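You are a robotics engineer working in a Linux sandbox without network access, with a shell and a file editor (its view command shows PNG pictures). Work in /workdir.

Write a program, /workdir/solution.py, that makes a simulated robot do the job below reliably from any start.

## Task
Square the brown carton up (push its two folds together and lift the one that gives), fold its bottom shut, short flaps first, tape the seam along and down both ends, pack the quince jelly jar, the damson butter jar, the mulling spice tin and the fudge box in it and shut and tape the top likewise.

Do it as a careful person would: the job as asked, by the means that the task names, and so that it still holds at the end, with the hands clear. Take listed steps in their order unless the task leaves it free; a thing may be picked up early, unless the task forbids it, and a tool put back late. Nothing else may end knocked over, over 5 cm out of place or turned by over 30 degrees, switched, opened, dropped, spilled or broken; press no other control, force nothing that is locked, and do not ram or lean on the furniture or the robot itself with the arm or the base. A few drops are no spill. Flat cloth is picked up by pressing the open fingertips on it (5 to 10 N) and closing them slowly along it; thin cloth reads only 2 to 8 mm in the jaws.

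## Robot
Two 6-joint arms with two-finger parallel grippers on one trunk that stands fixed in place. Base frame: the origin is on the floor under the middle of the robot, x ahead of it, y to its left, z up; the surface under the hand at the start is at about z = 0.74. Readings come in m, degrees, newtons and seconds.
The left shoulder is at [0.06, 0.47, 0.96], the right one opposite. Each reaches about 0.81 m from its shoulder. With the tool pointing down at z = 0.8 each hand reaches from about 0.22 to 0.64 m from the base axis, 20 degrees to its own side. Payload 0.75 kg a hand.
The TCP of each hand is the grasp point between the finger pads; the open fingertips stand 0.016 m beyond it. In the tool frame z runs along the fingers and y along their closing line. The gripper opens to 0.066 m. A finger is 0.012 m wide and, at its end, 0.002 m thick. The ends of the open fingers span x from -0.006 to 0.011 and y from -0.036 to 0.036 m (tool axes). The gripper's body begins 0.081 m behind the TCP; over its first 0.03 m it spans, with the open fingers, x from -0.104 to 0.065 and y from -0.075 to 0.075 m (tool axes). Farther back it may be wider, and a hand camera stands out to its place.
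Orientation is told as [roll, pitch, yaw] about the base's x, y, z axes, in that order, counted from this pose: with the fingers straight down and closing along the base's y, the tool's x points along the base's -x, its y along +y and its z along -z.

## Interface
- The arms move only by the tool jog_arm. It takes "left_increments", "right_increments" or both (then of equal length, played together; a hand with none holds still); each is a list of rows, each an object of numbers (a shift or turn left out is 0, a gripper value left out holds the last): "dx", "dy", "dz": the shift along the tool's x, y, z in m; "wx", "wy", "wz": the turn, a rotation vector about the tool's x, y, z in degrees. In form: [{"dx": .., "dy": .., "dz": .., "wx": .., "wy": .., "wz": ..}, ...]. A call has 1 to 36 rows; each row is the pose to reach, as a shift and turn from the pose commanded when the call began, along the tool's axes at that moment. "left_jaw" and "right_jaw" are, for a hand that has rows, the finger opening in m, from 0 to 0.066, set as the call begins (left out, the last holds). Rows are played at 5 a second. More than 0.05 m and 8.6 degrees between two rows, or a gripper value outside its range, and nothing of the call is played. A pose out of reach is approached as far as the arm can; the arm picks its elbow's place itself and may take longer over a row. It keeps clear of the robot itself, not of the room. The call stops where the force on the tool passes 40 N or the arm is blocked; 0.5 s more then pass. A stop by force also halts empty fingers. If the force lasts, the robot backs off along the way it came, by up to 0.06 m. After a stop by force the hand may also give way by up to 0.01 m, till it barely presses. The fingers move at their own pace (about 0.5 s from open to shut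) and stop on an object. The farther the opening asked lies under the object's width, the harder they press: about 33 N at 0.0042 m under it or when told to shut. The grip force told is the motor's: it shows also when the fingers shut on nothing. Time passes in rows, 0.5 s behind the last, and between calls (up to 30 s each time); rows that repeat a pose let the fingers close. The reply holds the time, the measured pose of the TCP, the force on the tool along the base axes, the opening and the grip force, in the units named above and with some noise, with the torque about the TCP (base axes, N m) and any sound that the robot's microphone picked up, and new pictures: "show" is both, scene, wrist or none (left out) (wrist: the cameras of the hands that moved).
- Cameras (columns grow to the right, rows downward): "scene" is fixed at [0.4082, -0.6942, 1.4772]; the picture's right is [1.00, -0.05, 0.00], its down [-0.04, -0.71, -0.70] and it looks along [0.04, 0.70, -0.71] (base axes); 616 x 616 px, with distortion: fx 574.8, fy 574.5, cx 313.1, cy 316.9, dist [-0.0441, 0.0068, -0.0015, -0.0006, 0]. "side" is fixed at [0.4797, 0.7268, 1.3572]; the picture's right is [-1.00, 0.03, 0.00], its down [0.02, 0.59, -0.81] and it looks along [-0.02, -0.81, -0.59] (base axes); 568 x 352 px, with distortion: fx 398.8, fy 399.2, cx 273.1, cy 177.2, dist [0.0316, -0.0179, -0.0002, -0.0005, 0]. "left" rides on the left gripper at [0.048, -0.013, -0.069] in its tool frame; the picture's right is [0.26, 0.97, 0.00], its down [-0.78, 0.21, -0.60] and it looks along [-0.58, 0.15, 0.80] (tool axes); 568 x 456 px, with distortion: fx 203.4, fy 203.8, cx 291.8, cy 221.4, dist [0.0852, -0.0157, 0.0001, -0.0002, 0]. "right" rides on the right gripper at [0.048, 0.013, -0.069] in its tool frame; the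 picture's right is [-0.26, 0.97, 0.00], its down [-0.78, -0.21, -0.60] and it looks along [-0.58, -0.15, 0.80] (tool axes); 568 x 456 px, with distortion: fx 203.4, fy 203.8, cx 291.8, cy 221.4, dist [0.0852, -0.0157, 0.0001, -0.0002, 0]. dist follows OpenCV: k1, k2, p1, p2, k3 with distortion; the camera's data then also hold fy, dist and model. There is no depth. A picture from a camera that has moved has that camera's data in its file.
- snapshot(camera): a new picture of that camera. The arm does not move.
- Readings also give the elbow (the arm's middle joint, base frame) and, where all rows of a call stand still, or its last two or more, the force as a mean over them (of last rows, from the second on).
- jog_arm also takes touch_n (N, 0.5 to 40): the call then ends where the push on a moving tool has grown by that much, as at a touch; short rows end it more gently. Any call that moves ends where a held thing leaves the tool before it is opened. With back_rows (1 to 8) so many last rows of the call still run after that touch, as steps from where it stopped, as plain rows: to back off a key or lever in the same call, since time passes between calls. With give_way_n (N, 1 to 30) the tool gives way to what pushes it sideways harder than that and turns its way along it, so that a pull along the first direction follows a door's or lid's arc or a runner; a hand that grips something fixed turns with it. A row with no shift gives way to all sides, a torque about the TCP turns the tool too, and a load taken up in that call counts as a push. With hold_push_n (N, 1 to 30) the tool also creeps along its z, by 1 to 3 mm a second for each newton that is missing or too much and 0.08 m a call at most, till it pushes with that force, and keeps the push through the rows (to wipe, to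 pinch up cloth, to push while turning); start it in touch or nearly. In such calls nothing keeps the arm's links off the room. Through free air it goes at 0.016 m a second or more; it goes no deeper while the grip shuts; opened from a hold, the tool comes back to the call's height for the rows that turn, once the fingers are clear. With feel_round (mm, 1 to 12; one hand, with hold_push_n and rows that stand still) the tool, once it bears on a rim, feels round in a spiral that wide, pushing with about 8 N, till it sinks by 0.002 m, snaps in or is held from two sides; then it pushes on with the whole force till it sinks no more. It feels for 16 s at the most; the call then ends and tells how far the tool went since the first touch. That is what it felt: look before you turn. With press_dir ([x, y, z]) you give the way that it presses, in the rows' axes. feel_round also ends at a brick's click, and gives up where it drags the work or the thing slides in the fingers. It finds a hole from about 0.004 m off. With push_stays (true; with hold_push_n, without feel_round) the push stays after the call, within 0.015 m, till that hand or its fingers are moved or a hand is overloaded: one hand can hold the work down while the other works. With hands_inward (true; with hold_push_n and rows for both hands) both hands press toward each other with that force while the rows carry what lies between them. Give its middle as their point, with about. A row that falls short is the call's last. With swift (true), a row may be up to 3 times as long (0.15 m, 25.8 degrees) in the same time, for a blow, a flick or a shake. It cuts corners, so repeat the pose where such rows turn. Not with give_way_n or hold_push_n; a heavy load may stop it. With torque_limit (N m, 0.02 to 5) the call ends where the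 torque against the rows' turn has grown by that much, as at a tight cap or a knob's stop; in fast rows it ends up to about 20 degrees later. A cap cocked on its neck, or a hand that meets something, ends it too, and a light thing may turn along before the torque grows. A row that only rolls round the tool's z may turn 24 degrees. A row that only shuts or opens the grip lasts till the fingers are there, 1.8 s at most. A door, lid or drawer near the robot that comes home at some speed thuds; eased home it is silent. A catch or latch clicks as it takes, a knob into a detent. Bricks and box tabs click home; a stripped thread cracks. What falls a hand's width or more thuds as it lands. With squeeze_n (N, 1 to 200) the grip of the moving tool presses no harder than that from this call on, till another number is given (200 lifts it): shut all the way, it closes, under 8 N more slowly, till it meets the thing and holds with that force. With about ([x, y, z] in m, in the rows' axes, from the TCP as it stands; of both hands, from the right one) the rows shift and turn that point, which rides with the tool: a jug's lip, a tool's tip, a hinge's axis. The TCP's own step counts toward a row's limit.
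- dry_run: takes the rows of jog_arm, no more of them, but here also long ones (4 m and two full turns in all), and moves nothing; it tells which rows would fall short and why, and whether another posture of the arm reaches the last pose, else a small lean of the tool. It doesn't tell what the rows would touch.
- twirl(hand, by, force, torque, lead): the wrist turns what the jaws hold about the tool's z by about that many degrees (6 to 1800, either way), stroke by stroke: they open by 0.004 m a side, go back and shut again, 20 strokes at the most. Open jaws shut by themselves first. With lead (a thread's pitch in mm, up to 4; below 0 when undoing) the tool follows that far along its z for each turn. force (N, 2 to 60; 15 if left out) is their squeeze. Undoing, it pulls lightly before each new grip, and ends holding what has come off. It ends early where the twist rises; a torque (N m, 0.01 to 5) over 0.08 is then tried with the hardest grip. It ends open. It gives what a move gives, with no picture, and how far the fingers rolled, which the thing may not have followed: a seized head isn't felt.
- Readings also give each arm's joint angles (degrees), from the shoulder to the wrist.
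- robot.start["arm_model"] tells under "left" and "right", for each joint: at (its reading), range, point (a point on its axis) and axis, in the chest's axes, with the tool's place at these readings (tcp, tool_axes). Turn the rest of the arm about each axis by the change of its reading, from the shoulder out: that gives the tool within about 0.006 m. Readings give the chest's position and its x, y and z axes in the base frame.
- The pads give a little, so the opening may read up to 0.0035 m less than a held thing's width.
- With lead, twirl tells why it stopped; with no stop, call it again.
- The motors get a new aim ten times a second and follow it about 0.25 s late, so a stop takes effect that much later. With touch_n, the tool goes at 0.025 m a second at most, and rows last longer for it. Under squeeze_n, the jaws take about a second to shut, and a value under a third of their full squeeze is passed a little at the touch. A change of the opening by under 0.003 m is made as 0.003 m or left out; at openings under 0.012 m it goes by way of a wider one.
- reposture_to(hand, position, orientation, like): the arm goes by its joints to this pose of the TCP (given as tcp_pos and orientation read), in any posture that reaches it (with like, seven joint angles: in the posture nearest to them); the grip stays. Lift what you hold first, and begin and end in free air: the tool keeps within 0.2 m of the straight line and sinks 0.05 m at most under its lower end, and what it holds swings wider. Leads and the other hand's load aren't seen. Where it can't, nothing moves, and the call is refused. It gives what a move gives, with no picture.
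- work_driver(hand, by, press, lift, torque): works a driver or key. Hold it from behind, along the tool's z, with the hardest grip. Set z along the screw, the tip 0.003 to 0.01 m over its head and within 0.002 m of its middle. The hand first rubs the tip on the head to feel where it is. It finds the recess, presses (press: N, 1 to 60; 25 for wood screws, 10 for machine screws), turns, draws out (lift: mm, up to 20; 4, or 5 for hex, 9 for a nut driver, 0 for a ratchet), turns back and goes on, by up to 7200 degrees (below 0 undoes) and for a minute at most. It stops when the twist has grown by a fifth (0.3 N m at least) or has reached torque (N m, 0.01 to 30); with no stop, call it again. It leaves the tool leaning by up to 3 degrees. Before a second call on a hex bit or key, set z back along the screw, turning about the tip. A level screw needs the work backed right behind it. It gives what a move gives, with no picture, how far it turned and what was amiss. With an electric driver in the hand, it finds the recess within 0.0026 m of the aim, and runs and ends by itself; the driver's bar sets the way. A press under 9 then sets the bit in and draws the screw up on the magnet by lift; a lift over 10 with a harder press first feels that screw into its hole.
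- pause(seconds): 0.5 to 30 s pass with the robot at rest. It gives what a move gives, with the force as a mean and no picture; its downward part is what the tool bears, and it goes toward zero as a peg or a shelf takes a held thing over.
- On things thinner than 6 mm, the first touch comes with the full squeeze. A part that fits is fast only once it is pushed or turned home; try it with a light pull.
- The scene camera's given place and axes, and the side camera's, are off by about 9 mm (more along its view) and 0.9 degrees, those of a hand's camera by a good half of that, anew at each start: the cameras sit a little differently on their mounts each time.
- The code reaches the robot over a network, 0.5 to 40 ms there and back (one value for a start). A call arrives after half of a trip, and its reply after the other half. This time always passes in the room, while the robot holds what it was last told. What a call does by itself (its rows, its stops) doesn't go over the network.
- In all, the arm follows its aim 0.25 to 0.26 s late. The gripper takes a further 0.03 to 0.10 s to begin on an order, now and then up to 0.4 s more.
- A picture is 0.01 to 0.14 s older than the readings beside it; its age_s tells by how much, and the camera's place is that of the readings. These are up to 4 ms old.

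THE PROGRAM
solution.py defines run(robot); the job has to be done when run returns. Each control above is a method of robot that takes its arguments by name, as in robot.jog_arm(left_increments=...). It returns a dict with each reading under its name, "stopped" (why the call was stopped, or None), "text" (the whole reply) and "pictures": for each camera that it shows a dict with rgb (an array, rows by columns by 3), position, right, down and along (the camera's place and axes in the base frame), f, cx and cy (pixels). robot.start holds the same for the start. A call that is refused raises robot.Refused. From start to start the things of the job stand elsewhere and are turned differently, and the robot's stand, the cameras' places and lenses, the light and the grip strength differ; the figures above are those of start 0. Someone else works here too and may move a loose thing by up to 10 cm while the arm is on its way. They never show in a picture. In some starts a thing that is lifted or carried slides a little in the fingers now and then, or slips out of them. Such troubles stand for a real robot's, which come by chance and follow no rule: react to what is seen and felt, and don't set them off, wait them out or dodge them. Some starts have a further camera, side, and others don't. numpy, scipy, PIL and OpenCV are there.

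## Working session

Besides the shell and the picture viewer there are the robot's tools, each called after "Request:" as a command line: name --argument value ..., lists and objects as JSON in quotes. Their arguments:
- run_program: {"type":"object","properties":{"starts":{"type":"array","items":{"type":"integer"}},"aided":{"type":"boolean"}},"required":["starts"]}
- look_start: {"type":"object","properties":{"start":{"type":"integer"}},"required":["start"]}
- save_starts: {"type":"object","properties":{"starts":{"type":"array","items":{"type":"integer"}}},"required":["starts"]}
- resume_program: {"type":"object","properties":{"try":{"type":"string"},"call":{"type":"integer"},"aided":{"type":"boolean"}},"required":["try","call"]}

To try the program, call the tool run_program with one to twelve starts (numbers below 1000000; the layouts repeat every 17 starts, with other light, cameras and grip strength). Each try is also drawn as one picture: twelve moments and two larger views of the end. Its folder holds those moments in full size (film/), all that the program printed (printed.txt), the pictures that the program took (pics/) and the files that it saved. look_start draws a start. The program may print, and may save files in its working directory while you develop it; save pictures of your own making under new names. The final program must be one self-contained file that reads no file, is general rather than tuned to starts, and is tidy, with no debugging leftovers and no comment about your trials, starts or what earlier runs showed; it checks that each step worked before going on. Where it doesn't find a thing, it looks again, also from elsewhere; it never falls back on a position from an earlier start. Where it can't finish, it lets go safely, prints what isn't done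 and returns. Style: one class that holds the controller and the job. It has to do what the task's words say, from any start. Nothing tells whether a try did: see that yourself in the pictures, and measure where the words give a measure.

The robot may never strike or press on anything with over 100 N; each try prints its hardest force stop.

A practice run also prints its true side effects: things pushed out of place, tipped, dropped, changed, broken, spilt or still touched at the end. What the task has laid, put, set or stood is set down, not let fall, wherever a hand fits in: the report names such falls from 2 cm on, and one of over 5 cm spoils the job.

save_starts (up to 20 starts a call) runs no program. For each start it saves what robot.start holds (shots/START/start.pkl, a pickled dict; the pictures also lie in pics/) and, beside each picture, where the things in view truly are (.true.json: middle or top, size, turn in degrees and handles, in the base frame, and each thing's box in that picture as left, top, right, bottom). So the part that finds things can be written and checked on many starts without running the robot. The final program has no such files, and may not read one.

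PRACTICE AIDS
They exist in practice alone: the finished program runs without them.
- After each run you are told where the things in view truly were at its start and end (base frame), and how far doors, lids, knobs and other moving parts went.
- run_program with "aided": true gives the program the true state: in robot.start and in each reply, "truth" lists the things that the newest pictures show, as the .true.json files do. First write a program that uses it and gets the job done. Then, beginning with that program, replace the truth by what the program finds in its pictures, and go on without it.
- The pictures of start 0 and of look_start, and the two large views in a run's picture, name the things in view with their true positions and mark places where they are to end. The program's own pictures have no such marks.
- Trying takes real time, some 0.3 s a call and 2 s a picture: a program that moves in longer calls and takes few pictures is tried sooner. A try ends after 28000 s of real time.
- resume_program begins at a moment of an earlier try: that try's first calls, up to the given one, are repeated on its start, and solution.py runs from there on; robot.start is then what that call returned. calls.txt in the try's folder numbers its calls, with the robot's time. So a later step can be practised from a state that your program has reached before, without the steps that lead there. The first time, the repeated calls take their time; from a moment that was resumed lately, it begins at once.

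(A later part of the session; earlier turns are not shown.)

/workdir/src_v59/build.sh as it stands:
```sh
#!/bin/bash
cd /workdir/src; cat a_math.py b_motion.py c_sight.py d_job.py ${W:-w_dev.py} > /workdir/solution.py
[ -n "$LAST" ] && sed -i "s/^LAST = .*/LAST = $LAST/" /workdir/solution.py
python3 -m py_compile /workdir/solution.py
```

```bash
cd /workdir/src; cat b_motion.py; sed -n 1,75p a_math.py
```

```text
class CartonPacker:
    """The controller of both arms, the eyes and the job."""

    def __init__(self, robot):
        self.robot = robot
        self.reading = robot.start
        self.init_sight()
        self.joints = {hand: self.read_joints(hand) for hand in HANDS}
        self.goal = {hand: self.pose(hand) for hand in HANDS}
        self.sent = dict(self.goal)
        self.sense = {hand: np.zeros(6) for hand in HANDS}
        self.held = {hand: None for hand in HANDS}
        self.taken_at = dict(self.goal)
        self.slackened = set()
        self.gun_lifted = False
        self.rips = 0

    # ---------------------------------------------------------------- moving

    def call(self, control, **arguments):
        """Calls the robot, and counts the rips with which tape has come off the roll since it last parted."""
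        try:
            reply = getattr(self.robot, control)(**arguments)
        except self.robot.Refused as refusal:
            raise RuntimeError(f'the robot refused a move ({refusal})') from refusal
        self.reading = {**self.reading, 'stopped': None, **reply}
        for line in reply.get('text', '').splitlines():
            for sound in re.findall(r'\b(rip|snap)\b', line) if line.startswith('heard') else ():
                self.rips = self.rips + 1 if sound == 'rip' else 0
        return reply

    def read_pose(self, hand):
        axes = Rotation.from_euler('xyz', self.reading[hand + '_orientation'], degrees=True).as_matrix() @ TOOL_DOWN
        return np.array(self.reading[hand + '_tcp_pos']) + TCP_TO_TIP * axes[:, 2], axes

    def read_joints(self, hand):
        return np.delete(np.array(self.reading[hand + '_joint angles'], float), 2)

    def true_joints(self, hand):
        return self.read_joints(hand) + self.state[JOINTS[hand]]

    def pose(self, hand):
        """The pose as read, put right by what the cameras have told of the joints' errors."""
        return corrected(hand, self.read_joints(hand), self.state[JOINTS[hand]], self.read_pose(hand))

    def lag(self, hand):
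        """How far the fingertips are held off their goal."""
        return self.pose(hand)[0] - self.goal[hand][0]

    def width(self, hand):
        return self.reading[hand + '_grip_width']

    def reach(self, hand, pose, near):
        joints = inverse(hand, pose, near)
        if joints is None:
            raise RuntimeError(f'a place is out of the {hand} arm\'s reach')
        return joints

    def straight_path(self, hand, poses, step):
        path, (point, axes) = [], self.goal[hand]
        for end_point, end_axes in poses:
            turn = to_rotvec(axes.T @ end_axes)
            count = max(1, int(np.ceil(max(np.linalg.norm(end_point - point) / step, np.linalg.norm(turn) / 6.2))))
            path += [(point + (end_point - point) * part, axes @ from_rotvec(turn * part))
                     for part in np.arange(1, count + 1) / count]
            point, axes = end_point, end_axes
        return path

    def swinging_path(self, hand, poses, step):
        """Straight lines for the fingertips on which the tool turns evenly by the joints, for long ways."""
        path, point, joints, parts = [], self.goal[hand][0], self.joints[hand], np.linspace(0, 1, 31)
        for pose in poses:
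            change, shift = self.reach(hand, pose, None) - joints, pose[0] - point
            samples = [forward(hand, joints + change * part)[1] for part in parts]
            least = max(np.linalg.norm(shift) / 30 / step, np.abs(change).max() / 30 / 12)
            rows = np.cumsum([0] + [max(least, np.linalg.norm(to_rotvec(a.T @ b)) / 6.5)
                                    for a, b in zip(samples, samples[1:])])
            count = max(1, int(np.ceil(rows[-1])))
            path += [(point + shift * part, forward(hand, joints + change * part)[1])
                     for part in np.interp(np.arange(1, count + 1) / count * rows[-1], rows, parts)]
            point, joints = pose[0], joints + change
        return path

    def commands(self, hand, path):
        """For each pose of a path: the pose to send, the joint angles and their sense of turning."""
        joints, sense, result = self.joints[hand], self.sense[hand], []
        for pose in path:
            following = self.reach(hand, pose, joints)
            sense = np.clip(sense + (following - joints) / 0.25, -1, 1)
            joints = following
            errors = self.state[JOINTS[hand]] + friction_lag(hand, joints, sense, self.gun_lifted and hand == 'right')
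            result.append((forward(hand, np.clip(joints - errors, *(JOINT_RANGE + vec(0.5, -0.5)).T)), joints, sense))
        return result

    def row(self, hand, pose):
        point, axes = self.sent[hand]
        shift = axes.T @ (pose[0] - point - TCP_TO_TIP * (pose[1][:, 2] - axes[:, 2]))
        return dict(zip(('dx', 'dy', 'dz', 'wx', 'wy', 'wz'), map(float, [*shift, *to_rotvec(axes.T @ pose[1])])))

    def plan(self, targets, step, hold, swing):
        """Paths of equal length for the hands and their commands, in rows that are short enough."""
        draw = self.swinging_path if swing else self.straight_path
        paths = {hand: draw(hand, poses if isinstance(poses, list) else [poses], step)
                 for hand, poses in targets.items()}
        count = max(map(len, paths.values())) + hold
        paths = {hand: path + path[-1:] * (count - len(path)) for hand, path in paths.items()}
        planned = {hand: self.commands(hand, path) for hand, path in paths.items()}
        for hand, commands in planned.items():
            points = [self.sent[hand][0]] + [command[0][0] for command in commands]
            if np.linalg.norm(np.diff(points, axis=0), axis=1).max() > 0.046 and step > 0.008:
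                return self.plan(targets, 0.75 * step, hold, swing)
        return paths, planned, count

    def move(self, step=0.028, hold=0, swing=False, left=None, right=None, **orders):
        """Takes the hands through a pose or a list of poses."""
        targets = {hand: poses for hand, poses in zip(HANDS, (left, right)) if poses is not None}
        paths, planned, count = self.plan(targets, step, hold, swing)
        done = 0
        while done < count:
            rows = {hand + '_increments': [self.row(hand, command[0]) for command in commands[done:done + 36]]
                    for hand, commands in planned.items()}
            stop = self.call('jog_arm', **rows, **orders).get('stopped')
            if stop:
                self.after_stop(stop, [hand for hand in HANDS if hand not in paths])
                done = min(done + int(stop.split('row ')[1].split()[0]), count - 1)
                return self.move(step, **{hand: path[done:] for hand, path in paths.items()})
            done = min(done + 36, count)
            for hand, path in paths.items():
                self.sent[hand], self.joints[hand], self.sense[hand] = planned[hand][done - 1]
                self.goal[hand] = path[done - 1]
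                if np.abs(self.true_joints(hand) - self.joints[hand]).max() > 45:
                    self.joints[hand] = self.true_joints(hand)
        for hand in self.slackened.intersection(paths) if swing else ():
            self.repose(hand, self.goal[hand])

    def after_stop(self, stop, idle):
        """A stop slackens both arms: an idle one presses again. What an idle hand loses is missed later."""
        goals, self.slackened = dict(self.goal), set(HANDS)
        for hand in HANDS:
            self.sent[hand], self.goal[hand] = self.read_pose(hand), self.pose(hand)
            self.joints[hand] = self.true_joints(hand)
        culprit = 'left' if 'left hand' in stop else 'right'
        for hand in idle:
            if hand != culprit:
                self.move(**{hand: goals[hand]})
        if 'held thing left' not in stop:
            raise RuntimeError(f'the {culprit} arm was blocked')
        name, self.held[culprit] = self.held[culprit], None
        self.gun_lifted = self.gun_lifted and name != 'tape gun'
        if name and culprit not in idle:
            raise RuntimeError(f'the {name} slipped out of the fingers')

    def repose(self, hand, pose):
        """Goes to a pose from any posture, which also tells exactly what the arm is commanded."""
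        self.joints[hand] = self.reach(hand, pose, None)
        point, axes = self.sent[hand] = self.commands(hand, [pose])[0][0]
        self.goal[hand] = pose
        self.slackened.discard(hand)
        self.call('reposture_to', hand=hand, position=(point - TCP_TO_TIP * axes[:, 2]).tolist(),
                  orientation=Rotation.from_matrix(axes @ TOOL_DOWN).as_euler('xyz', degrees=True).tolist(),
                  like=np.insert(self.joints[hand], 2, 0).tolist())

    def grip(self, hand, opening, hold=2, **options):
        self.move(hold=hold, **{hand: self.goal[hand], hand + '_jaw': opening}, **options)

    def take(self, hand, name, least, most, **options):
        """Shuts the jaws and checks that something of the right width is in them."""
        self.grip(hand, 0.0, **options)
        if not least < self.width(hand) < most:
            raise RuntimeError(f'the {name} is not in the jaws')
        self.held[hand], self.taken_at[hand] = name, self.goal[hand]

    def release(self, hand, opening, **options):
        self.held[hand] = None
        self.grip(hand, opening, **options)

    def feel(self, steps, tries):
        """Steps each hand by its given shift until it no longer follows."""
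        ways = {hand: shift / np.linalg.norm(shift) for hand, shift in steps.items()}
        history = {hand: [] for hand in steps}
        for _ in range(tries):
            for hand, way in list(ways.items()):
                history[hand].append((-self.lag(hand) @ way, -way @ self.reading[hand + '_wrist_force']))
                lag, force = history[hand][-1] - np.min(history[hand][-4:], axis=0)
                if lag > 0.006 or (lag > 0.0025 and force > 9 and history[hand][-1][1] > 14):
                    del ways[hand]
            if not ways:
                return True
            self.move(**{hand: (self.goal[hand][0] + steps[hand], self.goal[hand][1]) for hand in ways})
        return False
"""Erects a flat carton, tapes its bottom, packs four goods in it and tapes its top.

A pose is a pair (point between the fingertips, tool axes). The standing carton's own
coordinates are a along the seam, b to the left of it and h up from the rim.
"""
import re
from functools import partial
from itertools import product

import cv2
import numpy as np
from scipy.ndimage import gaussian_filter1d, maximum_filter1d
from scipy.optimize import minimize
from scipy.spatial.distance import pdist
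from scipy.spatial.transform import Rotation

HANDS = ('left', 'right')
TABLE = 0.74

# Arms
SHOULDER = {'left': np.array([0.06, 0.47, 0.96]), 'right': np.array([0.06, -0.47, 0.96])}
JOINT_SIGN = {'left': np.array([-1, 1, 1, -1, 1, -1]), 'right': np.ones(6)}
JOINT_RANGE = np.array([[-175, 175], [-104, 70], [2, 178], [-175, 175], [-105, 126], [-175, 175]])
JOINT_SLACK = np.array([0, 0, 0, 5, 3, 9])
UPPER_ARM, ELBOW_OFFSET, FOREARM, WRIST_TO_TIP, TCP_TO_TIP = 0.3, 0.05955, 0.3, 0.2157, 0.016
TOOL_DOWN = np.diag([-1.0, 1.0, -1.0])
OPEN = 0.066

# Carton, between the middles of its walls
HALF_LONG, HALF_WIDE, WALL, FLAP = 0.1118, 0.0767, 0.101, 0.076
RIM_UPSIDE_DOWN, RIM_UPRIGHT, FLOOR = TABLE + 0.176, TABLE + 0.105, TABLE + 0.008
FAR, LEFT, NEAR, RIGHT = range(4)

# Goods: their heights, the depth of the grip, and the place and way of the hand in the carton
GOODS = {'fudge box': 0.036, 'spice tin': 0.05, 'quince jar': 0.072, 'damson jar': 0.072}
GRIP_DEPTH = {'fudge box': 0.014, 'spice tin': 0.014, 'quince jar': 0.018, 'damson jar': 0.018}
PACKING = {'fudge box': (0.055, -0.018, -90, 11, 22), 'spice tin': (-0.005, -0.035, -90, 15),
           'quince jar': (-0.005, 0.032, -90, 3), 'damson jar': (-0.066, 0.0, -180, 10)}
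BOARD = TABLE + 0.008

# Tape gun: u runs from the handle to the head, v across it, w up as it lies
GUN_MIDDLE_HEIGHT = TABLE + 0.029
GUN_GRIP = np.array([-0.05, -0.0165, -0.006])
GUN_ROLLER = np.array([0.1415, -0.05, 0.0])
GUN_DROOP = 48
GUN_SEAT = np.array([0.006, 0.001, 0.0035, 0, 0, 0])
GUN_WEIGHT_CENTRE = np.array([0.06, -0.02, 0.04])

# What the eyes estimate: the carton, and for each camera its mount's error, its wobble and its arm's joint errors
CAMERAS = ('scene', 'side', 'left', 'right')
X, Y, TURN, SHEAR, LIFT, TIP_A, TIP_B, FLAPS = *range(7), slice(7, 11)
MOUNT, WOBBLE, JOINTS = ({name: slice(first + 18 * k, first + 18 * k + 6) for k, name in enumerate(CAMERAS)}
                         for first in (11, 17, 23))
STATE_SIZE = 11 + 18 * len(CAMERAS)


def vec(*values):
    return np.array(values, float)


def cos(angle):
    return np.cos(np.radians(angle))


def sin(angle):
    return np.sin(np.radians(angle))


def rot_x(angle):
    return np.array([[1, 0, 0], [0, cos(angle), -sin(angle)], [0, sin(angle), cos(angle)]])


def rot_y(angle):
    return np.array([[cos(angle), 0, sin(angle)], [0, 1, 0], [-sin(angle), 0, cos(angle)]])
```

```bash
cd /workdir/src; cat c_sight.py
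```

```text
    # ---------------------------------------------------------------- seeing

    def init_sight(self):
        self.cameras = [name for name in CAMERAS if name in self.robot.start['pictures']]
        self.gains = {name: exposure_gain(self.robot.start['pictures'][name]) for name in self.cameras}
        self.state, self.doubt = np.zeros(STATE_SIZE), first_doubt()
        self.rng = np.random.default_rng(0)
        self.centre, self.turn, self.skew, self.rim, self.flaps = None, 0.0, 3.3 - 90, None, np.zeros(4)
        self.flap_doubt = np.ones(4)
        self.goods, self.gun, self.gun_seat = {}, None, GUN_SEAT

    def view_of(self, name, picture):
        view = {**prepare(picture, self.gains[name], name not in HANDS), 'name': name}
        if name in HANDS:
            view.update(joints=self.read_joints(name), tool=self.read_pose(name))
        return view

    def shoot(self, *names):
        return [self.view_of(name, self.call('snapshot', camera=name)['pictures'][name])
                for name in names if name in self.cameras]

    def camera(self, view, state=None):
        """Where a view's camera truly is."""
        name, state = view['name'], self.state if state is None else state
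        error, (place, axes) = state[MOUNT[name]] + state[WOBBLE[name]], view['camera']
        camera = place + axes @ error[:3], axes @ from_rotvec(error[3:])
        return corrected(name, view['joints'], state[JOINTS[name]], camera) if name in HANDS else camera

    def believe(self, state, doubt):
        """Takes over a new estimate; the hands' goals stay where the hands are."""
        for hand in HANDS:
            change = state[JOINTS[hand]] - self.state[JOINTS[hand]]
            self.goal[hand] = corrected(hand, self.joints[hand], change, self.goal[hand])
            self.joints[hand] = self.joints[hand] + change
        self.state, self.doubt = state, doubt

    def calibrate_mount(self, views):
        """Finds how a hand's camera sits from the tips of its open fingers, which stay dark in all its views."""
        view, bright = views[0], np.max([view['rgb'].max(axis=2) for view in views], axis=0)
        part, (point, axes) = MOUNT[view['name']], view['tool']
        tips = point + (np.array([[0.0096, 0.0332, -0.001], [0.0096, 0.047, -0.031], [-0.004, 0.0322, -0.001]])
                        * np.array([[[1, 1, 1]], [[1, -1, 1]]])) @ axes.T

        def pixels(error):
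            place, axes = view['camera']
            return project(view, (place + axes @ error[:3], axes @ from_rotvec(error[3:])), tips)[0]

        corners, contrasts = zip(*[find_corner(bright, finger) for finger in pixels(np.zeros(6))])
        error, prior = np.zeros(6), self.doubt[part, part]
        for _ in range(3):
            miss = (corners - pixels(error)[:, 0]).ravel()
            gain = np.array([(pixels(error + nudge) - pixels(error))[:, 0].ravel() / 1e-4
                             for nudge in 1e-4 * np.eye(6)]).T
            weight = prior @ gain.T @ np.linalg.inv(gain @ prior @ gain.T + 0.8 ** 2 * np.eye(4))
            error = weight @ (miss + gain @ error)
        if min(contrasts) > 50 and np.abs(miss).max() < 2.2:
            self.state[part], self.doubt[part, part] = error, prior - weight @ gain @ prior

    def plates(self, state):
        """The carton's walls and flaps in the base frame."""
        shear, axes = state[SHEAR], rot_z(state[TURN]) @ rot_x(state[TIP_A]) @ rot_y(state[TIP_B])
        if self.rim is None:
            middle = vec(HALF_WIDE * sin(shear), HALF_WIDE * cos(shear), WALL / 2)
            plates = carton_plates(shear, np.zeros(4), np.zeros(4)) + middle
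            return vec(state[X], state[Y], TABLE + 0.002 + state[LIFT]) + plates[..., [2, 0, 1]] @ axes.T
        plates = carton_plates(shear, state[FLAPS], np.full(4, 90.0 if self.rim == RIM_UPRIGHT else 0.0))
        if self.rim == RIM_UPRIGHT:
            plates[2::3, :, 2] += 0.04  # a false floor, as the goods hide the inside that high
        return vec(state[X], state[Y], self.rim + state[LIFT]) + plates @ axes.T

    def telling_pieces(self, state):
        """Which edge pieces show in pictures: not the floor's, and not those of a shut seam."""
        telling = np.ones((4, 3, len(OUTLINE)), bool)
        telling[:, 2] = self.rim != RIM_UPRIGHT
        telling[state[FLAPS] > 80, 1, 10:17] = False
        return telling.ravel()

    def measure(self, views, state, root, wide):
        """The carton's visible edge pieces: their shifts per standard deviation, edge odds, noise and views."""
        plates, nudges = self.plates(state), np.sqrt(np.sum(root ** 2, axis=1)) * 0.01 + 1e-9
        middles = edge_pieces(plates)[:, :2].mean(axis=1)
        moved = {k: edge_pieces(self.plates(state + nudges * (np.arange(STATE_SIZE) == k)))[:, :2].mean(axis=1)
                 for k in range(11)}
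        found = []
        for view in views:
            camera, name = self.camera(view, state), view['name']
            pieces = edge_pieces(plates, camera[0])
            pixels, depth, seen = pieces_in_view(view, camera, pieces, plates, 50 if wide else 0)
            seen &= self.telling_pieces(state)
            if seen.sum() < 4:
                continue
            here, shifts = project(view, camera, middles[seen])[0], np.zeros((STATE_SIZE, seen.sum(), 2))
            for k, points in moved.items():
                shifts[k] = (project(view, camera, points[seen])[0] - here) / nudges[k]
            for k in [*np.r_[MOUNT[name]], *(np.r_[JOINTS[name]] if name in HANDS else ())]:
                nudged = self.camera(view, state + nudges * (np.arange(STATE_SIZE) == k))
                shifts[k] = (project(view, nudged, middles[seen])[0] - here) / nudges[k]
            shifts[WOBBLE[name]] = shifts[MOUNT[name]]
            found.append((view, pixels[seen], np.einsum('kmc,kz->mcz', shifts, root), depth[seen]))
        if not found:
            return None
        spread = max(np.median(np.linalg.norm(shifts, axis=(1, 2))) for _, _, shifts, _ in found)
        parts = []
        for view, pixels, shifts, depth in found:
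            across, odds = edge_odds(view, pixels, int(np.clip(2.5 * spread, 24, 90)) if wide else 24)
            noise = 1.6 * np.hypot(1.2, 0.0015 * view['focal'][0] / depth)
            parts.append((np.einsum('mc,mcz->mz', across, shifts), odds, noise,
                          np.full(len(depth), CAMERAS.index(view['name']))))
        return [np.concatenate(column) for column in zip(*parts)]

    def scan_flaps(self, views, state):
        """The angle at which each upper flap's outline fits best."""
        angles, plates, spread, found = np.arange(-75, 121, 3.0), self.plates(state), self.flap_doubt, []
        trials = np.array([self.plates(np.r_[state[:7], np.full(4, angle), state[11:]])[1::3] for angle in angles])
        for side in range(4):
            near = np.abs(angles - self.flaps[side]) < 4 * spread[side] + 3
            scores = -((angles[near] - self.flaps[side]) / spread[side]) ** 2
            for view in views:
                camera = self.camera(view, state)
                pieces = edge_pieces(trials[near, side], camera[0])
                pixels, _, seen = pieces_in_view(view, camera, pieces, np.delete(plates, 1 + 3 * side, axis=0), 0)
                piece = np.arange(len(seen)) % len(OUTLINE)
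                seen &= piece >= 7
                if seen.any():
                    odds = gaussian_filter1d(edge_odds(view, pixels[seen], 14)[1], 2.2, axis=1)[:, 14]
                    taped = (np.repeat(angles[near], len(OUTLINE)) > 80) & (piece >= 10) & (piece < 17)
                    odds = np.where(taped[seen], np.maximum(odds, 1.3), odds)
                    scores += 0.7 * np.bincount(np.flatnonzero(seen) // len(OUTLINE), np.log(odds), len(scores))
            found.append(angles[near][np.argmax(scores)])
        return np.array(found)

    def fit_carton(self, views, state, doubt):
        """Fits the carton's edges in the views: the new state and covariance, and how well each camera agrees."""
        values, ways = np.linalg.eigh(doubt)
        root = (ways * np.sqrt(np.maximum(values, 0)))[:, values > 1e-12]
        z = np.zeros(root.shape[1])
        for stage, width in enumerate((1, 0.35, 0, 0)):
            if stage == 2 and self.flap_doubt.max() > 4:
                now = state + root @ z
                state = np.r_[state[:7], state[FLAPS] + self.scan_flaps(views, now) - now[FLAPS], state[11:]]
            measured = self.measure(views, state + root @ z, root, width == 1)
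            if measured is None:
                return state, doubt, np.zeros(len(CAMERAS))
            gain, odds, noise, cameras = measured
            step = width * best_shift(width * gain, odds, self.rng) if width else 0 * z
            for blur in (2.5, 2.0, 1.6):
                targets, sure = nearest_edges(odds, gain @ step, blur)
                weighted = gain.T * sure / noise ** 2
                information = np.eye(len(z)) + weighted @ gain
                step = np.linalg.solve(information, weighted @ targets - z)
            z = z + step
        agreement = np.log(pick(gaussian_filter1d(odds, 1.6, axis=1), gain @ step))
        doubt = root @ np.linalg.solve(information, root.T)
        return state + root @ z, doubt, np.bincount(cameras, agreement, len(CAMERAS))

    def expectation(self, spread, still=False):
        """The state and covariance before a look; spread is that of the carton's place, turn and shear."""
        state, doubt = self.state.copy(), self.doubt.copy()
        state[:11] = *self.centre, self.turn, self.skew, 0, 0, 0, *self.flaps
        fresh = np.zeros(STATE_SIZE)
        fresh[:11] = spread[0], spread[0], spread[1], spread[2], 0.0012, 0.5, 0.5, *np.minimum(self.flap_doubt, 14)
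        for name in CAMERAS:
            state[WOBBLE[name]] = 0
            fresh[WOBBLE[name]] = np.repeat((0.001, 0.3) if name in HANDS else (0.0006, 0.04), 3)
        kept = (fresh == 0) | (still & (np.arange(STATE_SIZE) < 4))
        return state, doubt * np.outer(kept, kept) + np.diag(fresh ** 2)

    def fit_one_by_one(self, views, state, doubt):
        """Fits the fixed cameras' views first and then each hand's, leaving out those that do not agree."""
        total, fixed = np.zeros(len(CAMERAS)), [view for view in views if view['name'] not in HANDS]
        for group in [fixed] + [[view] for view in views if view['name'] in HANDS]:
            *fitted, agreement = self.fit_carton(group, state, doubt)
            total += agreement
            if agreement.sum() > 18:
                state, doubt = fitted
        return state, doubt, total

    def expect(self, side, angle, doubt):
        self.flaps[side], self.flap_doubt[side] = angle, doubt

    def see_carton(self, shift=0.012, turn=5, shear=2.5, views=None, still=False, search=False):
        """Finds the carton near where it is expected, and learns the cameras' and the arms' errors from it."""
        def attempt(fit, widen, centre):
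            state, doubt = self.expectation(widen * vec(shift, turn, shear), still and widen == 1)
            return *fit(views, np.r_[centre, state[2:]], doubt), fit

        views, fits, methods = views or self.shoot(*CAMERAS), [], (self.fit_carton, self.fit_one_by_one)
        trials = [(fit, widen, self.centre) for widen in (1, 2.5) for fit in methods]
        trials += [(methods[1], 2.5, self.centre + 0.07 * vec(cos(angle), sin(angle)))
                   for angle in range(30, 360, 60) if search]
        enough = 70 if self.rim or not search else 75 * len(views) if self.arms_known(views) else np.inf
        for trial in trials:
            fits.append(attempt(*trial))
            state, doubt, agreement, fit = max(fits, key=lambda fitted: fitted[2].sum())
            if agreement.sum() > enough and agreement.min() > -8 and (len(fits) > 1 or self.arms_known(views)):
                break
        if np.linalg.norm(state[:2] - self.centre) > 2.5 * shift or enough == np.inf:
            centred = attempt(fit, 2.5, state[:2])
            if centred[2].sum() > 0.9 * agreement.sum():
                state, doubt, agreement, _ = centred
        if agreement.sum() < 35:
            return False
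        self.believe(state, doubt)
        self.centre, self.turn, self.skew, self.flaps = state[:2].copy(), state[TURN], state[SHEAR], state[FLAPS].copy()
        return True

    def arms_known(self, views):
        return all(np.trace(self.doubt[JOINTS[view['name']], JOINTS[view['name']]]) < 3 for view in views)

    def look_twice(self, see, name):
        """Where a thing is not seen, the hands that are clear of the work step up and back, and look again."""
        if see():
            return
        clear = {hand: goal for hand, goal in self.goal.items() if goal[0][2] > (self.rim or TABLE) + 0.05}
        if clear:
            self.move(**{hand: (point + vec(-0.02, 0, 0.04), axes) for hand, (point, axes) in clear.items()})
        found = see()
        if clear:
            self.move(**clear)
        if not found:
            raise RuntimeError(f'the {name} is not to be seen')

    def find_carton(self, **spread):
        self.look_twice(lambda: self.see_carton(search=True, **spread), 'carton')

    def locate(self, views, name, near, reach, yaws, cell):
        """The few places within reach of `near` where a thing's top fits the views best, as (score, place, yaw)."""
        size = int(max(np.linalg.norm(outline, axis=1).max() for _, outline, _ in SHAPES[name]) / cell + 0.008 / cell)
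        half, fields = round(reach / cell), []
        for height, _, colour in SHAPES[name]:
            total, weight = 0, 0.05
            for view in views:
                rgb, known = plan_view(view, self.camera(view), vec(*near, height), (half + size) * cell, cell)
                known = known[..., None] * (1 if view['name'] in HANDS else 0.3)
                edges = edge_field(np.log(cv2.GaussianBlur(rgb, (0, 0), 0.8) + 14), 0.04 * cell / 0.001)
                total, weight = total + np.dstack([tints(rgb, view['wood'])[colour], edges]) * known, weight + known
            fields.append(np.float32(total / weight))
        scores = np.mean([[cv2.matchTemplate(field, template(outline @ rot_z(yaw)[:2, :2].T, size, cell), cv2.TM_CCORR)
                           for yaw in yaws] for field, (_, outline, _) in zip(fields, SHAPES[name])], axis=0)
        places, found = near + cell * np.mgrid[-half:half + 1, -half:half + 1].T, []
        for _ in range(5):
            best = np.unravel_index(np.argmax(scores), scores.shape)
            found.append((scores[best], places[best[1:]], yaws[best[0]]))
            scores[:, np.linalg.norm(places - places[best[1:]], axis=2) < 0.03] = 0
        return found

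    def refine(self, views, name, place, yaw):
        """The best fit close to a place, in the hands' views alone."""
        yaws = yaw + np.arange(-7.5, 8, 1.5) if name in YAWS else [0.0]
        return self.locate([view for view in views if view['name'] in HANDS], name, place, 0.012, yaws, 0.001)[0]

    def match_goods(self, views, names, near, reach):
        """Finds the goods together, as each takes a place of its own."""
        def worth(choice):
            gaps = pdist(np.array([place for _, place, _ in choice]))
            stayed = [name in self.goods and np.linalg.norm(place - self.goods[name][0]) < 0.015
                      for name, (_, place, _) in zip(names, choice)]
            odd_gaps = 9 * np.sum(gaps < 0.045) + 0.15 * np.sum(gaps > 0.17)
            return sum(score for score, _, _ in choice) + 0.25 * sum(stayed) - odd_gaps

        options = [self.locate(views, name, near, reach, YAWS.get(name, [0.0]), 0.002) for name in names]
        return dict(zip(names, max(product(*options), key=worth)))

    def see_goods(self, views):
        views = views + self.shoot('left', 'scene', 'side')
        found = self.match_goods(views, list(GOODS), self.flat(0.03, 0.39, 0)[:2], 0.24)
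        self.goods = {name: (place, yaw) for name, (score, place, yaw) in found.items() if score > 0.5}
        return len(self.goods) == len(GOODS)

    def see_good(self, name):
        """Finds the thing that the left hand is over."""
        views = self.shoot('left', 'scene', 'side')
        middle = np.mean([place for place, _ in self.goods.values()], axis=0)
        found = self.match_goods(views, list(self.goods), middle, 0.18)
        self.goods.update({other: (place, yaw) for other, (score, place, yaw) in found.items() if score > 0.9})
        score, place, yaw = self.refine(views, name, *found[name][1:])
        if score > 0.8:
            self.goods[name] = place, yaw
        return score > 0.8

    def see_packed(self, name, a, b):
        """Whether the left hand sees the thing's top at its place in the carton."""
        found = self.locate(self.shoot('left'), name, self.at(a, b, 0)[:2], 0.026, YAWS.get(name, [0.0]), 0.002)
        return found[0][0] > 0.7

    def see_gun(self, near, reach):
        views = self.shoot('right', 'scene')
        _, place, yaw = self.locate(views, 'tape gun', near, reach, YAWS['tape gun'], 0.003)[0]
        score, place, yaw = self.refine(views, 'tape gun', place, yaw)
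        if score > 0.7:
            self.gun = vec(*place, GUN_MIDDLE_HEIGHT), yaw
        return score > 0.7

    def see_gun_in_hand(self):
        """Finds how the gun sits in the jaws, from its red parts and its roll's rims in the hand's own picture."""
        view, spread = self.shoot('right')[0], vec(0.004, 0.001, 0.002, 1.2, 2.5, 2.5)
        rgb, camera, (point, axes) = view['rgb'][:230], self.camera(view), self.pose('right')
        red = tints(rgb, view['wood'])['red'] * above(0.28, warmth(rgb)[0], 0.12) - 0.5 * above(rgb.max(axis=2), 25, 20)
        edges = edge_field(np.log(cv2.GaussianBlur(rgb, (0, 0), 1.2) + 14), 0.03) * view['maps'][:230, :, 4:]
        edges = cv2.GaussianBlur(np.float32(edges), (0, 0), 2)

        def cost(z):
            middle, gun = gun_in_hand(GUN_SEAT + z * spread)
            *parts, rims = (project(view, camera, point + (middle + part @ gun.T) @ axes.T)[0] for part in GUN_PARTS)
            mask = np.zeros(red.shape, np.uint8)
            for pixels in parts:
                cv2.fillConvexPoly(mask, cv2.convexHull(np.int32(16 * pixels)), 1, cv2.LINE_8, 4)
            found = cv2.remap(edges, np.float32(rims[:, 1:] + rims[:, :-1]) / 2, None, cv2.INTER_LINEAR) @ (1, -1j)
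            across = 1j * unit(np.diff(rims, axis=1)) @ (1, 1j)
            return np.sum(np.log(1 + z ** 2)) - np.sum(red[mask > 0]) / 60 - np.sum(found * across ** 2).real

        def search(start, size):
            simplex = start + np.r_[np.zeros((1, 6)), size * np.eye(6)]
            return minimize(cost, start, method='Nelder-Mead',
                            options={'initial_simplex': simplex, 'maxfev': 600, 'xatol': 0.02, 'fatol': 0.05})

        starts = ((vec(0, 0, 1, 0, 5, 1), 1.5), (np.zeros(6), -3), ((self.gun_seat - GUN_SEAT) / spread, 1))
        best = min((search(*start) for start in starts), key=lambda result: result.fun)
        if best.fun > -40:
            raise RuntimeError('the tape gun is not seen in the jaws')
        self.gun_seat = GUN_SEAT + best.x * spread
```

```bash
cd /workdir/dev; cat fw.py; python3 fw.py '074*'; cat lg.sh
```

```text
"fw.py runs: the far wall of each stroke"
import glob,re,sys
for f in sorted(sum([glob.glob(f'/workdir/runs/{p}/out.txt') for p in sys.argv[1:]],[])):
    step=0; rows=[]
    def flush():
        global rows
        if rows: print(f.split('/')[3][:3],f.split('/')[3][9:],step,' '.join(rows[:int(6)]),'|',''.join(re.sub(r'[^R!]','',r) or '.' for r in rows[6:]))
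        rows=[]
    for l in open(f):
        m=re.match(r'=== (\d+)',l)
        if m: flush(); step=int(m.group(1))
        if re.match(r'\[\d+\] tape_far_wall',l):
            m=re.search(r'roller\[\s*(-?\d+)\s+(-?\d+)\s+(-?\d+)\s*\]/.* l(\S+) k(\S+)',l); s=re.search(r'HEARD (\S+)',l); s=s.group(1).replace('rip','R').replace('snap','!').replace(',','') if s else ''
            if not rows: rows.append(re.search(r'A(-?\d+)',l).group(0) if 'A-' in l else 'A?'); continue
            rows.append((f'{m.group(1)},{m.group(2)},{m.group(3)}:l{m.group(4)}k{m.group(5)}' if m else '?')+s)
        elif re.match(r'\[\d+\]',l): flush()
074 400 5 A-19 129,0,-57:l10k2 131,-2,-56:l9k0 131,2,-55:l10k-1 130,0,-55:l11k0 129,0,-47:l12k-1R | R.R.
074 400 16 A-34 127,1,-57:l10k0 128,1,-59:l9k1R 128,1,-44:l11k2!R 127,0,-34:l12k2R 127,0,-25:l15k2 | RR
074 401 5 A-21 128,-7,-58:l11k0 127,-6,-58:l8k-1 128,-8,-55:l10k-1 128,-9,-54:l12k0 128,-8,-46:l12k-1R | R.R.
074 401 16 A-34 129,-11,-51:l10k1R!R 129,-13,-50:l7k3 130,-14,-37:l9k5R 132,-13,-28:l12k2 129,-12,-18:l13k2R | .R
074 401 16 A-34 128,2,-56:l10k-1 128,4,-57:l8k-1 127,8,-52:l9k-2 129,7,-51:l11k-1R 128,3,-44:l12k1 | R.RR
074 402 5 A-22 132,-7,-53:l11k-1 130,-8,-54:l9k1 131,-9,-51:l10k3 131,-9,-50:l11k2 130,-11,-43:l12k1 | ...R
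074 402 5 A-22 131,-9,-54:l10k2 131,-12,-55:l9k4 130,-9,-52:l9k0 130,-10,-50:l11k1 131,-13,-42:l12k3 | ...R
074 402 5 A-22 132,-7,-55:l11k1 130,-8,-56:l9k1 130,-10,-52:l9k4 131,-10,-50:l11k3 131,-10,-43:l12k3 | ..RR
074 402 16 A-33 131,-8,-51:l11k2R 130,-11,-51:l9k4 131,-10,-37:l11k5R 132,-11,-27:l13k4 132,-10,-17:l15k3 | .R
074 402 16 A-33 132,-8,-53:l11k5 131,-6,-55:l10k4 130,-3,-50:l10k3 129,-1,-50:l12k3 131,-5,-42:l13k6R | RR..
074 403 5 A-19 129,0,-56:l10k1 130,-1,-56:l9k4 130,-3,-53:l10k3 128,-4,-52:l10k3 130,-3,-45:l12k3R | R.R.
074 403 16 A-34 127,5,-57:l10k0 130,4,-58:l9k1R 128,7,-43:l10k3!R 127,10,-34:l13k0R 128,9,-25:l15k0 | R.
074 404 5 A-19 128,-2,-55:l10k4 126,1,-55:l9k-1 128,-1,-56:l10k0 127,-2,-54:l11k1 126,-1,-46:l12k0R | R.R.
074 404 16 A-32 125,-1,-53:l9k2 126,1,-55:l8k3R 125,-1,-43:l10k1!R 126,-1,-33:l12k3R 127,-4,-23:l15k3 | RR
074 405 5 A-22 122,-6,-55:l11k-1 122,-9,-55:l9k-1 122,-6,-52:l10k-2 122,-6,-52:l12k-2 120,-10,-43:l12k-1R | R.RR
074 405 16 A-33 123,-8,-53:l10k2 123,-11,-54:l9k3R 122,-8,-37:l11k1!R 122,-9,-29:l13k2 124,-8,-19:l15k2R | .R
074 406 5 A-19 128,-3,-55:l11k-1 127,-3,-57:l9k0 128,-5,-55:l11k1 128,-5,-55:l12k1 128,-5,-45:l13k0R | R.RR
074 406 16 A-34 127,0,-54:l10k2 127,-1,-56:l9k3R 128,0,-44:l11k4!R 128,-1,-34:l13k2R 127,0,-23:l15k3 | R.
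074 407 5 A-19 129,-1,-56:l11k1 129,-5,-57:l9k2 128,-4,-54:l10k3 127,-2,-55:l12k-1 129,-5,-46:l13k1R | R.R.
074 407 16 A-34 128,1,-57:l10k0 129,-3,-58:l9k1 129,1,-55:l10k0R 128,0,-47:l11k0 127,2,-33:l13k2 | ...
074 407 16 A-34 130,2,-57:l11k1 130,2,-58:l9k1 128,0,-55:l10k2R 131,0,-47:l12k2 128,6,-32:l14k1 | ...
074 407 16 A-34 131,1,-56:l11k1 129,0,-58:l9k2 131,0,-55:l11k4 129,0,-55:l12k3R 130,-1,-45:l13k1!R | RR..
074 408 5 A-18 128,-4,-53:l10k0 128,-6,-55:l9k1 126,-7,-54:l9k1 128,-8,-53:l11k3 126,-7,-45:l12k2R | R.R.
074 408 16 A-34 126,-5,-54:l10k3 128,-7,-55:l9k4R 129,-3,-41:l11k1!R 128,-2,-29:l13k2R 129,-3,-20:l16k2R | ..
074 409 5 A-18 127,-9,-56:l10k2 127,-8,-56:l9k0 127,-9,-53:l10k1 129,-9,-52:l11k1 128,-9,-44:l12k1R | R.RR
074 409 16 A-33 128,-5,-57:l10k0 129,-5,-58:l9k2R 130,-2,-43:l11k0!R 130,-2,-33:l13k1R 129,-3,-23:l15k1 | R.
074 411 5 A-22 130,2,-55:l10k1 131,4,-56:l9k-1 130,4,-57:l10k-2 133,3,-56:l12k-1 130,2,-46:l13k-1R | R.R.
074 411 16 A-34 130,9,-57:l11k1 129,8,-58:l9k0R 127,7,-44:l11k1!R 130,7,-35:l14k2R 128,7,-24:l15k2 | R.
#!/bin/bash
# lg.sh run-glob step [pattern]: the log from that step on
for d in /workdir/runs/$1; do echo "# $(basename $d)"; awk -v a=${2%-*} -v b=${2#*-} '/^=== [0-9]/{on=($2>=a && $2<=b)} on' $d/out.txt | grep -E "${3:-.}" | grep -v -E '^ +(\^|~|self\.|File|try|steps|paths|return|raise)' | sed -E 's/ S\(/(/; s/fold_//; s/_flaps//; s/ t=[0-9.]+//; s/\[ +/[/g; s/  +/ /g; s/-0 /0 /g' | cut -c1-${W:-190}; done
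```

```bash
cd /workdir/src; cat w_dev.py; cat z_final.py; cat build.sh
```

```text
# ======================================================================== development wrapper
import glob, os, pickle, time, traceback


def rpy_of(axes):
    return Rotation.from_matrix(axes @ TOOL_DOWN).as_euler('xyz', degrees=True)


def true_standing(T):
    c = T['brown carton']; A = (c['yaw'] + 90) % 180 - 90; P = {'front': np.array(c['centre'][:2])}
    for k in ('left', 'right', 'back'):
        for n, f in ((k + ' wall', 'centre'), (k + ' bottom flap', 'pivot'), (k + ' top flap', 'pivot')):
            if n in T: P[k] = np.array(T[n][f][:2]); break
    if 'back' in P: m = (P['front'] + P['back']) / 2
    elif 'left' in P and 'right' in P: m = (P['left'] + P['right']) / 2
    else: m = np.array(T['inside']['top'][:2])
    d = rot_z(-A)[:2, :2] @ (P['front'] - m); skew = np.degrees(np.arctan(d[0] / d[1]))
    flaps = {}
    for n, t in T.items():
        if 'flap' in n and t['pivot'][2] > c['centre'][2]:
            d = rot_z(-A)[:2, :2] @ (np.array(t['pivot'][:2]) - m)
            flaps[(FAR if d[0] > 0 else NEAR) if n.split()[0] in ('left', 'right') else (LEFT if d[1] > 0 else RIGHT)] = t['now']
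    return m, A, skew, flaps


def true_opening(T):
    return T['left wall']['now'] if 'left wall' in T else T['right wall']['now'] if 'right wall' in T else 180 - T['back wall']['now'] if 'back wall' in T else np.nan


def true_roller(T, centre, turn, rim, guess):
    from scipy.optimize import least_squares
    t = T.get('red tape gun')
    if not t or 'handles' not in t: return None
    d = np.subtract(t['handles'][0], t['centre'])
    def res(r):
        G = guess @ from_rotvec(r)
        return np.r_[(G @ [-.093, -.0165, 0] - d) * 2000, (np.degrees(np.arccos(G[2, 2])) - t['tilt']) / .3, ((np.degrees(np.arctan2(G[1, 0], G[0, 0])) - t['yaw'] + 180) % 360 - 180) * np.hypot(G[0, 0], G[1, 0]) / .4, r / 15]
    G = guess @ from_rotvec(least_squares(res, np.zeros(3)).x); M = rot_z(turn); g = M.T @ G
    return (t['centre'] + G @ GUN_ROLLER - vec(*centre, rim)) @ M, np.degrees(np.arctan2(g[0, 0], -g[2, 0])), round(np.degrees(np.arcsin(g[0, 2])))


TRUE_NAME = {'fudge box': 'fudge box', 'spice tin': 'mulling spice tin', 'quince jar': 'quince jelly jar', 'damson jar': 'damson butter jar'}


class Logged(CartonPacker):
    KEEP = ('robot', 'out', 'log', 'reading', 'began', 'looks', 'T')

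    def __init__(self, robot):
        self.n = 0; self.out = open('out.txt', 'w'); self.log = []; self.looks = []; self.began = time.time(); self.T = {}; self.first = 0; self.sounds = []
        self.note_truth(robot.start)
        super().__init__(robot)
        if robot.start['time'] > 0:
            key = self.key(robot.start)
            best = (1e9,)
            for f in sorted(glob.glob('/workdir/runs/*/states.pkl'))[::-1]:
                for k, v in pickle.load(open(f, 'rb')).items():
                    d = np.abs(np.subtract(k, key)); d = max(d[0] * 0.002, d[1:].max())
                    if d < best[0]: best = (d, f, v)
            if best[0] > 0.006: raise SystemExit('no state for ' + str(key))
            self.__dict__.update(best[2]); self.say('resumed', best[:2], self.first)

    @staticmethod
    def key(r): return (round(r['time'], 1), *r['left_tcp_pos'], *r['right_tcp_pos'])

    def say(self, *a): print(*a, file=self.out, flush=True)

    def note_truth(self, reply):
        if 'truth' in reply: self.T = {t['name'].replace('brown carton ', ''): t for t in reply['truth']}

    def truth_text(self):
        T, o = self.T, ''
        if 'brown carton' in T:
            c = T['brown carton']
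            if 60 < c['tilt'] < 120:
                try:
                    m, A, sk, fl = true_standing(T)
                    o += f"S({m[0]*1000:.0f},{m[1]*1000:.0f},{c['centre'][2]*1000:.0f}) A{A:.0f} t{c['tilt']} sk{sk:.0f} " + ' '.join('FLNR'[k] + f'{v:.0f}' for k, v in sorted(fl.items()))
                except Exception: o += 'S?'
            else: o += f"C({c['centre'][0]*1000:.0f},{c['centre'][1]*1000:.0f},{c['centre'][2]*1000:.0f}) y{c['yaw']:.0f} t{c['tilt']} th{true_opening(T):.0f}"
        return o

    def call(self, control, **arguments):
        reply = super().call(control, **arguments); self.n += 1; self.note_truth(reply)
        self.sounds += [x.strip() for line in reply.get('text', '').splitlines() if line.startswith('heard:') for x in line[6:].split(',')]
        self.log.append(dict(n=self.n, control=control, L={k: v for k, v in reply.items() if k != 'pictures'}))
        if control == 'jog_arm': self.pending = [h for h in HANDS if h + '_increments' in arguments]
        return reply

    def move(self, *a, **k):
        import sys
        f = sys._getframe(1)
        while f.f_code.co_name in ('move', 'grip', 'feel', 'take', 'release', 'after_stop', 'carry', 'drag'): f = f.f_back
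        n = len(self.sounds)
        try: super().move(*a, **k)
        finally:
            L = self.reading; s = f"[{self.n}] {f.f_code.co_name}:{f.f_lineno} t={L['time']} {self.truth_text()}"
            for h in HANDS:
                if k.get(h) is not None: s += f" |{h[0]} e={np.round(self.lag(h)*1000).astype(int)} F={np.round(L[h+'_wrist_force']).astype(int)} w={L[h+'_grip_width']*1000:.0f}"
            if self.sounds[n:]: s += ' HEARD ' + ','.join(self.sounds[n:])
            if L.get('stopped'): s += ' STOP ' + L['stopped'][:90]
            self.say(s + self.extra())
            self.log[-1]['goal'] = dict(self.goal); self.log[-1]['at'] = (f.f_code.co_name, f.f_lineno)
        key = self.first, f.f_code.co_name
        if key in FAULTS:
            FAULTS[key] -= 1
            if FAULTS[key] == 0: raise RuntimeError('injected')

    def inspect(self):
        self.move(right=[(self.at(0.1, -0.2, 0.15), aim(self.turn + 90, 20)), (self.at(0.17, -0.1, 0.05), aim(self.turn + 100, 25))], swing=True)
        self.shoot('right', 'scene')

    def extra(self):
        s = ''
        if self.gun_lifted and self.T.get('red tape gun', {}).get('tilt', 0) > 65:
            r = true_roller(self.T, self.centre, self.turn, self.rim, self.pose('right')[1] @ gun_in_hand(self.gun_seat)[1])
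            if r: s += f" roller{np.round(r[0]*1000).astype(int)}/{np.round((self.roller()-r[0])*1000).astype(int)} l{r[1]:.0f} k{r[2]}"
        elif self.T.get('red tape gun', {}).get('tilt', 0) > 1: t = self.T['red tape gun']; s += f" G{t['centre']} y{t['yaw']} t{t['tilt']}"
        for k, n in TRUE_NAME.items():
            t = self.T.get(n)
            if t and (t['foot_top_z'][0] > .7495 or t['tilt'] > 1): s += f" {k[:3]}{np.round(np.array(t['centre'])*1000).astype(int)}t{t['tilt']}"
        return s

    def work(self):
        S = {}; steps = self.steps()
        try:
            for i in range(self.first, min(len(steps), LAST + 1)):
                self.first = i
                if self.n:
                    S[self.key(self.reading)] = pickle.loads(pickle.dumps({k: v for k, v in self.__dict__.items() if k not in self.KEEP}))
                    pickle.dump(S, open('states.pkl', 'wb'))
                self.say(f'=== {i} {steps[i][0]} call={self.n} t={self.reading["time"]} W={time.time()-self.began:.0f}')
                steps[i][1]()
            self.say('=== END', self.reading['time'])
            if INSPECT and i == 18 and 'Fake' not in str(self.robot): self.inspect()
        except Exception:
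            self.say('=== FAILED', traceback.format_exc()[-900:])
            if 'Fake' in str(self.robot): raise
            for c in self.robot.start['pictures']: self.call('snapshot', camera=c)
            self.let_go()
        finally:
            pickle.dump(self.log, open('log.pkl', 'wb')); pickle.dump(self.looks, open('looks.pkl', 'wb'))


class Watched(Logged):
    """Logs what the eyes find beside the truth, and keeps the looks."""

    def note_truth(self, reply):
        super().note_truth(reply)

    def shoot(self, *names):
        import sys
        f = sys._getframe(1)
        while f.f_code.co_name.split('_')[0] in ('see', 'find', 'look', '<lambda>'): f = f.f_back
        T, pics, views = {}, {}, []
        for c in names:
            if c not in self.cameras: continue
            p = self.call('snapshot', camera=c)['pictures'][c]; T.update(self.T); views.append(self.view_of(c, p))
            pics[c] = {k: v for k, v in p.items() if k != 'rgb'}; pics[c]['sum'] = int(p['rgb'].sum())
        self.T = T
        self.looks.append(dict(tag=sys._getframe(1).f_code.co_name, at=(f.f_code.co_name, f.f_lineno), step=self.first, n=self.n, T=T, pics=pics, L={k: v for k, v in self.reading.items() if k not in ('pictures', 'truth')},
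                               me=pickle.dumps({k: v for k, v in self.__dict__.items() if k not in self.KEEP})))
        return views

    def see_carton(self, *a, **k):
        t = time.process_time(); self.agreement = np.zeros(4); ok = super().see_carton(*a, **k); FITS.clear(); i = lambda v: np.round(v).astype(int)
        self.looks[-1].setdefault('calls', []).append((a[:3], {x: y for x, y in k.items() if x != 'views'})); self.looks[-1]['after'] = self.state.copy()
        s = f"   see#{len(self.looks)-1} {'' if ok else 'LOST '}ag{i(self.agreement)} {time.process_time()-t:.1f}s {i(self.centre*1000)} A{self.turn:.0f} sk{self.skew:.0f}" + (f" fl{i(self.flaps)}" if self.rim else '')
        try:
            c = self.T['brown carton']
            if self.rim is None: e = np.r_[(self.centre - c['centre'][:2]) * 1000, self.turn - c['yaw'] - 90, self.skew + 90 - true_opening(self.T)]; fe = ''
            else:
                m, A, sk, fl = true_standing(self.T); e = np.r_[(self.centre - m) * 1000, self.turn - A, self.skew - sk]; fe = i([self.flaps[k] - fl.get(k, self.flaps[k]) for k in range(4)])
            s += f" ERR{i(e)}{fe}" + (' BAD' if np.abs(e[:2]).max() > 9 or abs(e[2]) > 3 else '') + self.inside_text()
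        except Exception: pass
        self.say(s); return ok

    def fit_carton(self, *a):
        FITS.append(super().fit_carton(*a)); return FITS[-1]

    def fit_one_by_one(self, *a):
        FITS.append(super().fit_one_by_one(*a)); return FITS[-1]

    def believe(self, state, doubt):
        self.agreement = next((r[2] for r in FITS[::-1] if r[0] is state), np.zeros(4)); super().believe(state, doubt)

    def inside_text(self):
        s = ''
        for k, n in TRUE_NAME.items():
            t = self.T.get(n)
            if t and self.first > 8:
                d = rot_z(-self.turn) @ (vec(*t['centre']) - vec(*self.centre, FLOOR))
                if abs(d[0]) < .12 and abs(d[1]) < .08 and (k == list(GOODS)[min(self.first - 9, 3)] or t['tilt'] or self.first == 13): s += f" {k[:3]}{np.round(d*1000).astype(int)}t{t['tilt']}"
        return s

    def thing_text(self, name, place, yaw):
        t = self.T.get(TRUE_NAME.get(name, 'red tape gun'))
        return f" {name[:3]}{np.round(place[:2]*1000).astype(int)}" + (f"ERR{np.round((place[:2]-t['centre'][:2])*1000).astype(int)}" + (f"{(yaw-t['yaw']+90)%180-90:.0f}" if name in YAWS else '') if t else '')

    def match_goods(self, *a):
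        r = super().match_goods(*a)
        if self.first == 0: self.say(f'   goods#{len(self.looks)-1}', *[self.thing_text(n, p, y) + f' {s:.2f}' for n, (s, p, y) in r.items()])
        return r

    def refine(self, views, name, *a):
        r = super().refine(views, name, *a); self.say(f'   refine#{len(self.looks)-1}', self.thing_text(name, *r[1:]), f'{r[0]:.2f}'); return r

    def see_gun_in_hand(self):
        try: super().see_gun_in_hand()
        finally: self.say(f'   seat#{len(self.looks)-1}', np.round((self.gun_seat - GUN_SEAT) * vec(1e3, 1e3, 1e3, 1, 1, 1)), self.extra())

    def see_packed(self, name, a, b):
        r = super().see_packed(name, a, b); self.say(f'   packed#{len(self.looks)-1}', name, r); return r

    def attempt(self, action):
        def noted():
            try: action()
            except RuntimeError as e: self.say('   RETRY', e); raise
        return super().attempt(noted)


FITS = []
FAULTS = {}
LAST = 99
INSPECT = False


def run(robot):
    Watched(robot).work()

    def work(self):
        steps = self.steps()
        for number, (name, step) in enumerate(steps):
            try:
                step()
            except Exception as trouble:
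                print(f'Could not {name}, as {trouble}.')
                print('Not done:', ', '.join(name for name, _ in steps[number:]))
                self.let_go()
                return
        print('The carton is packed, shut and taped.')


def run(robot):
    CartonPacker(robot).work()
#!/bin/bash
cd /workdir/src; cat a_math.py a_eyes.py b_motion.py c_sight.py d_job.py ${W:-w_dev.py} > /workdir/solution.py
[ -n "$LAST" ] && sed -i "s/^LAST = .*/LAST = $LAST/" /workdir/solution.py
python3 -m py_compile /workdir/solution.py
```

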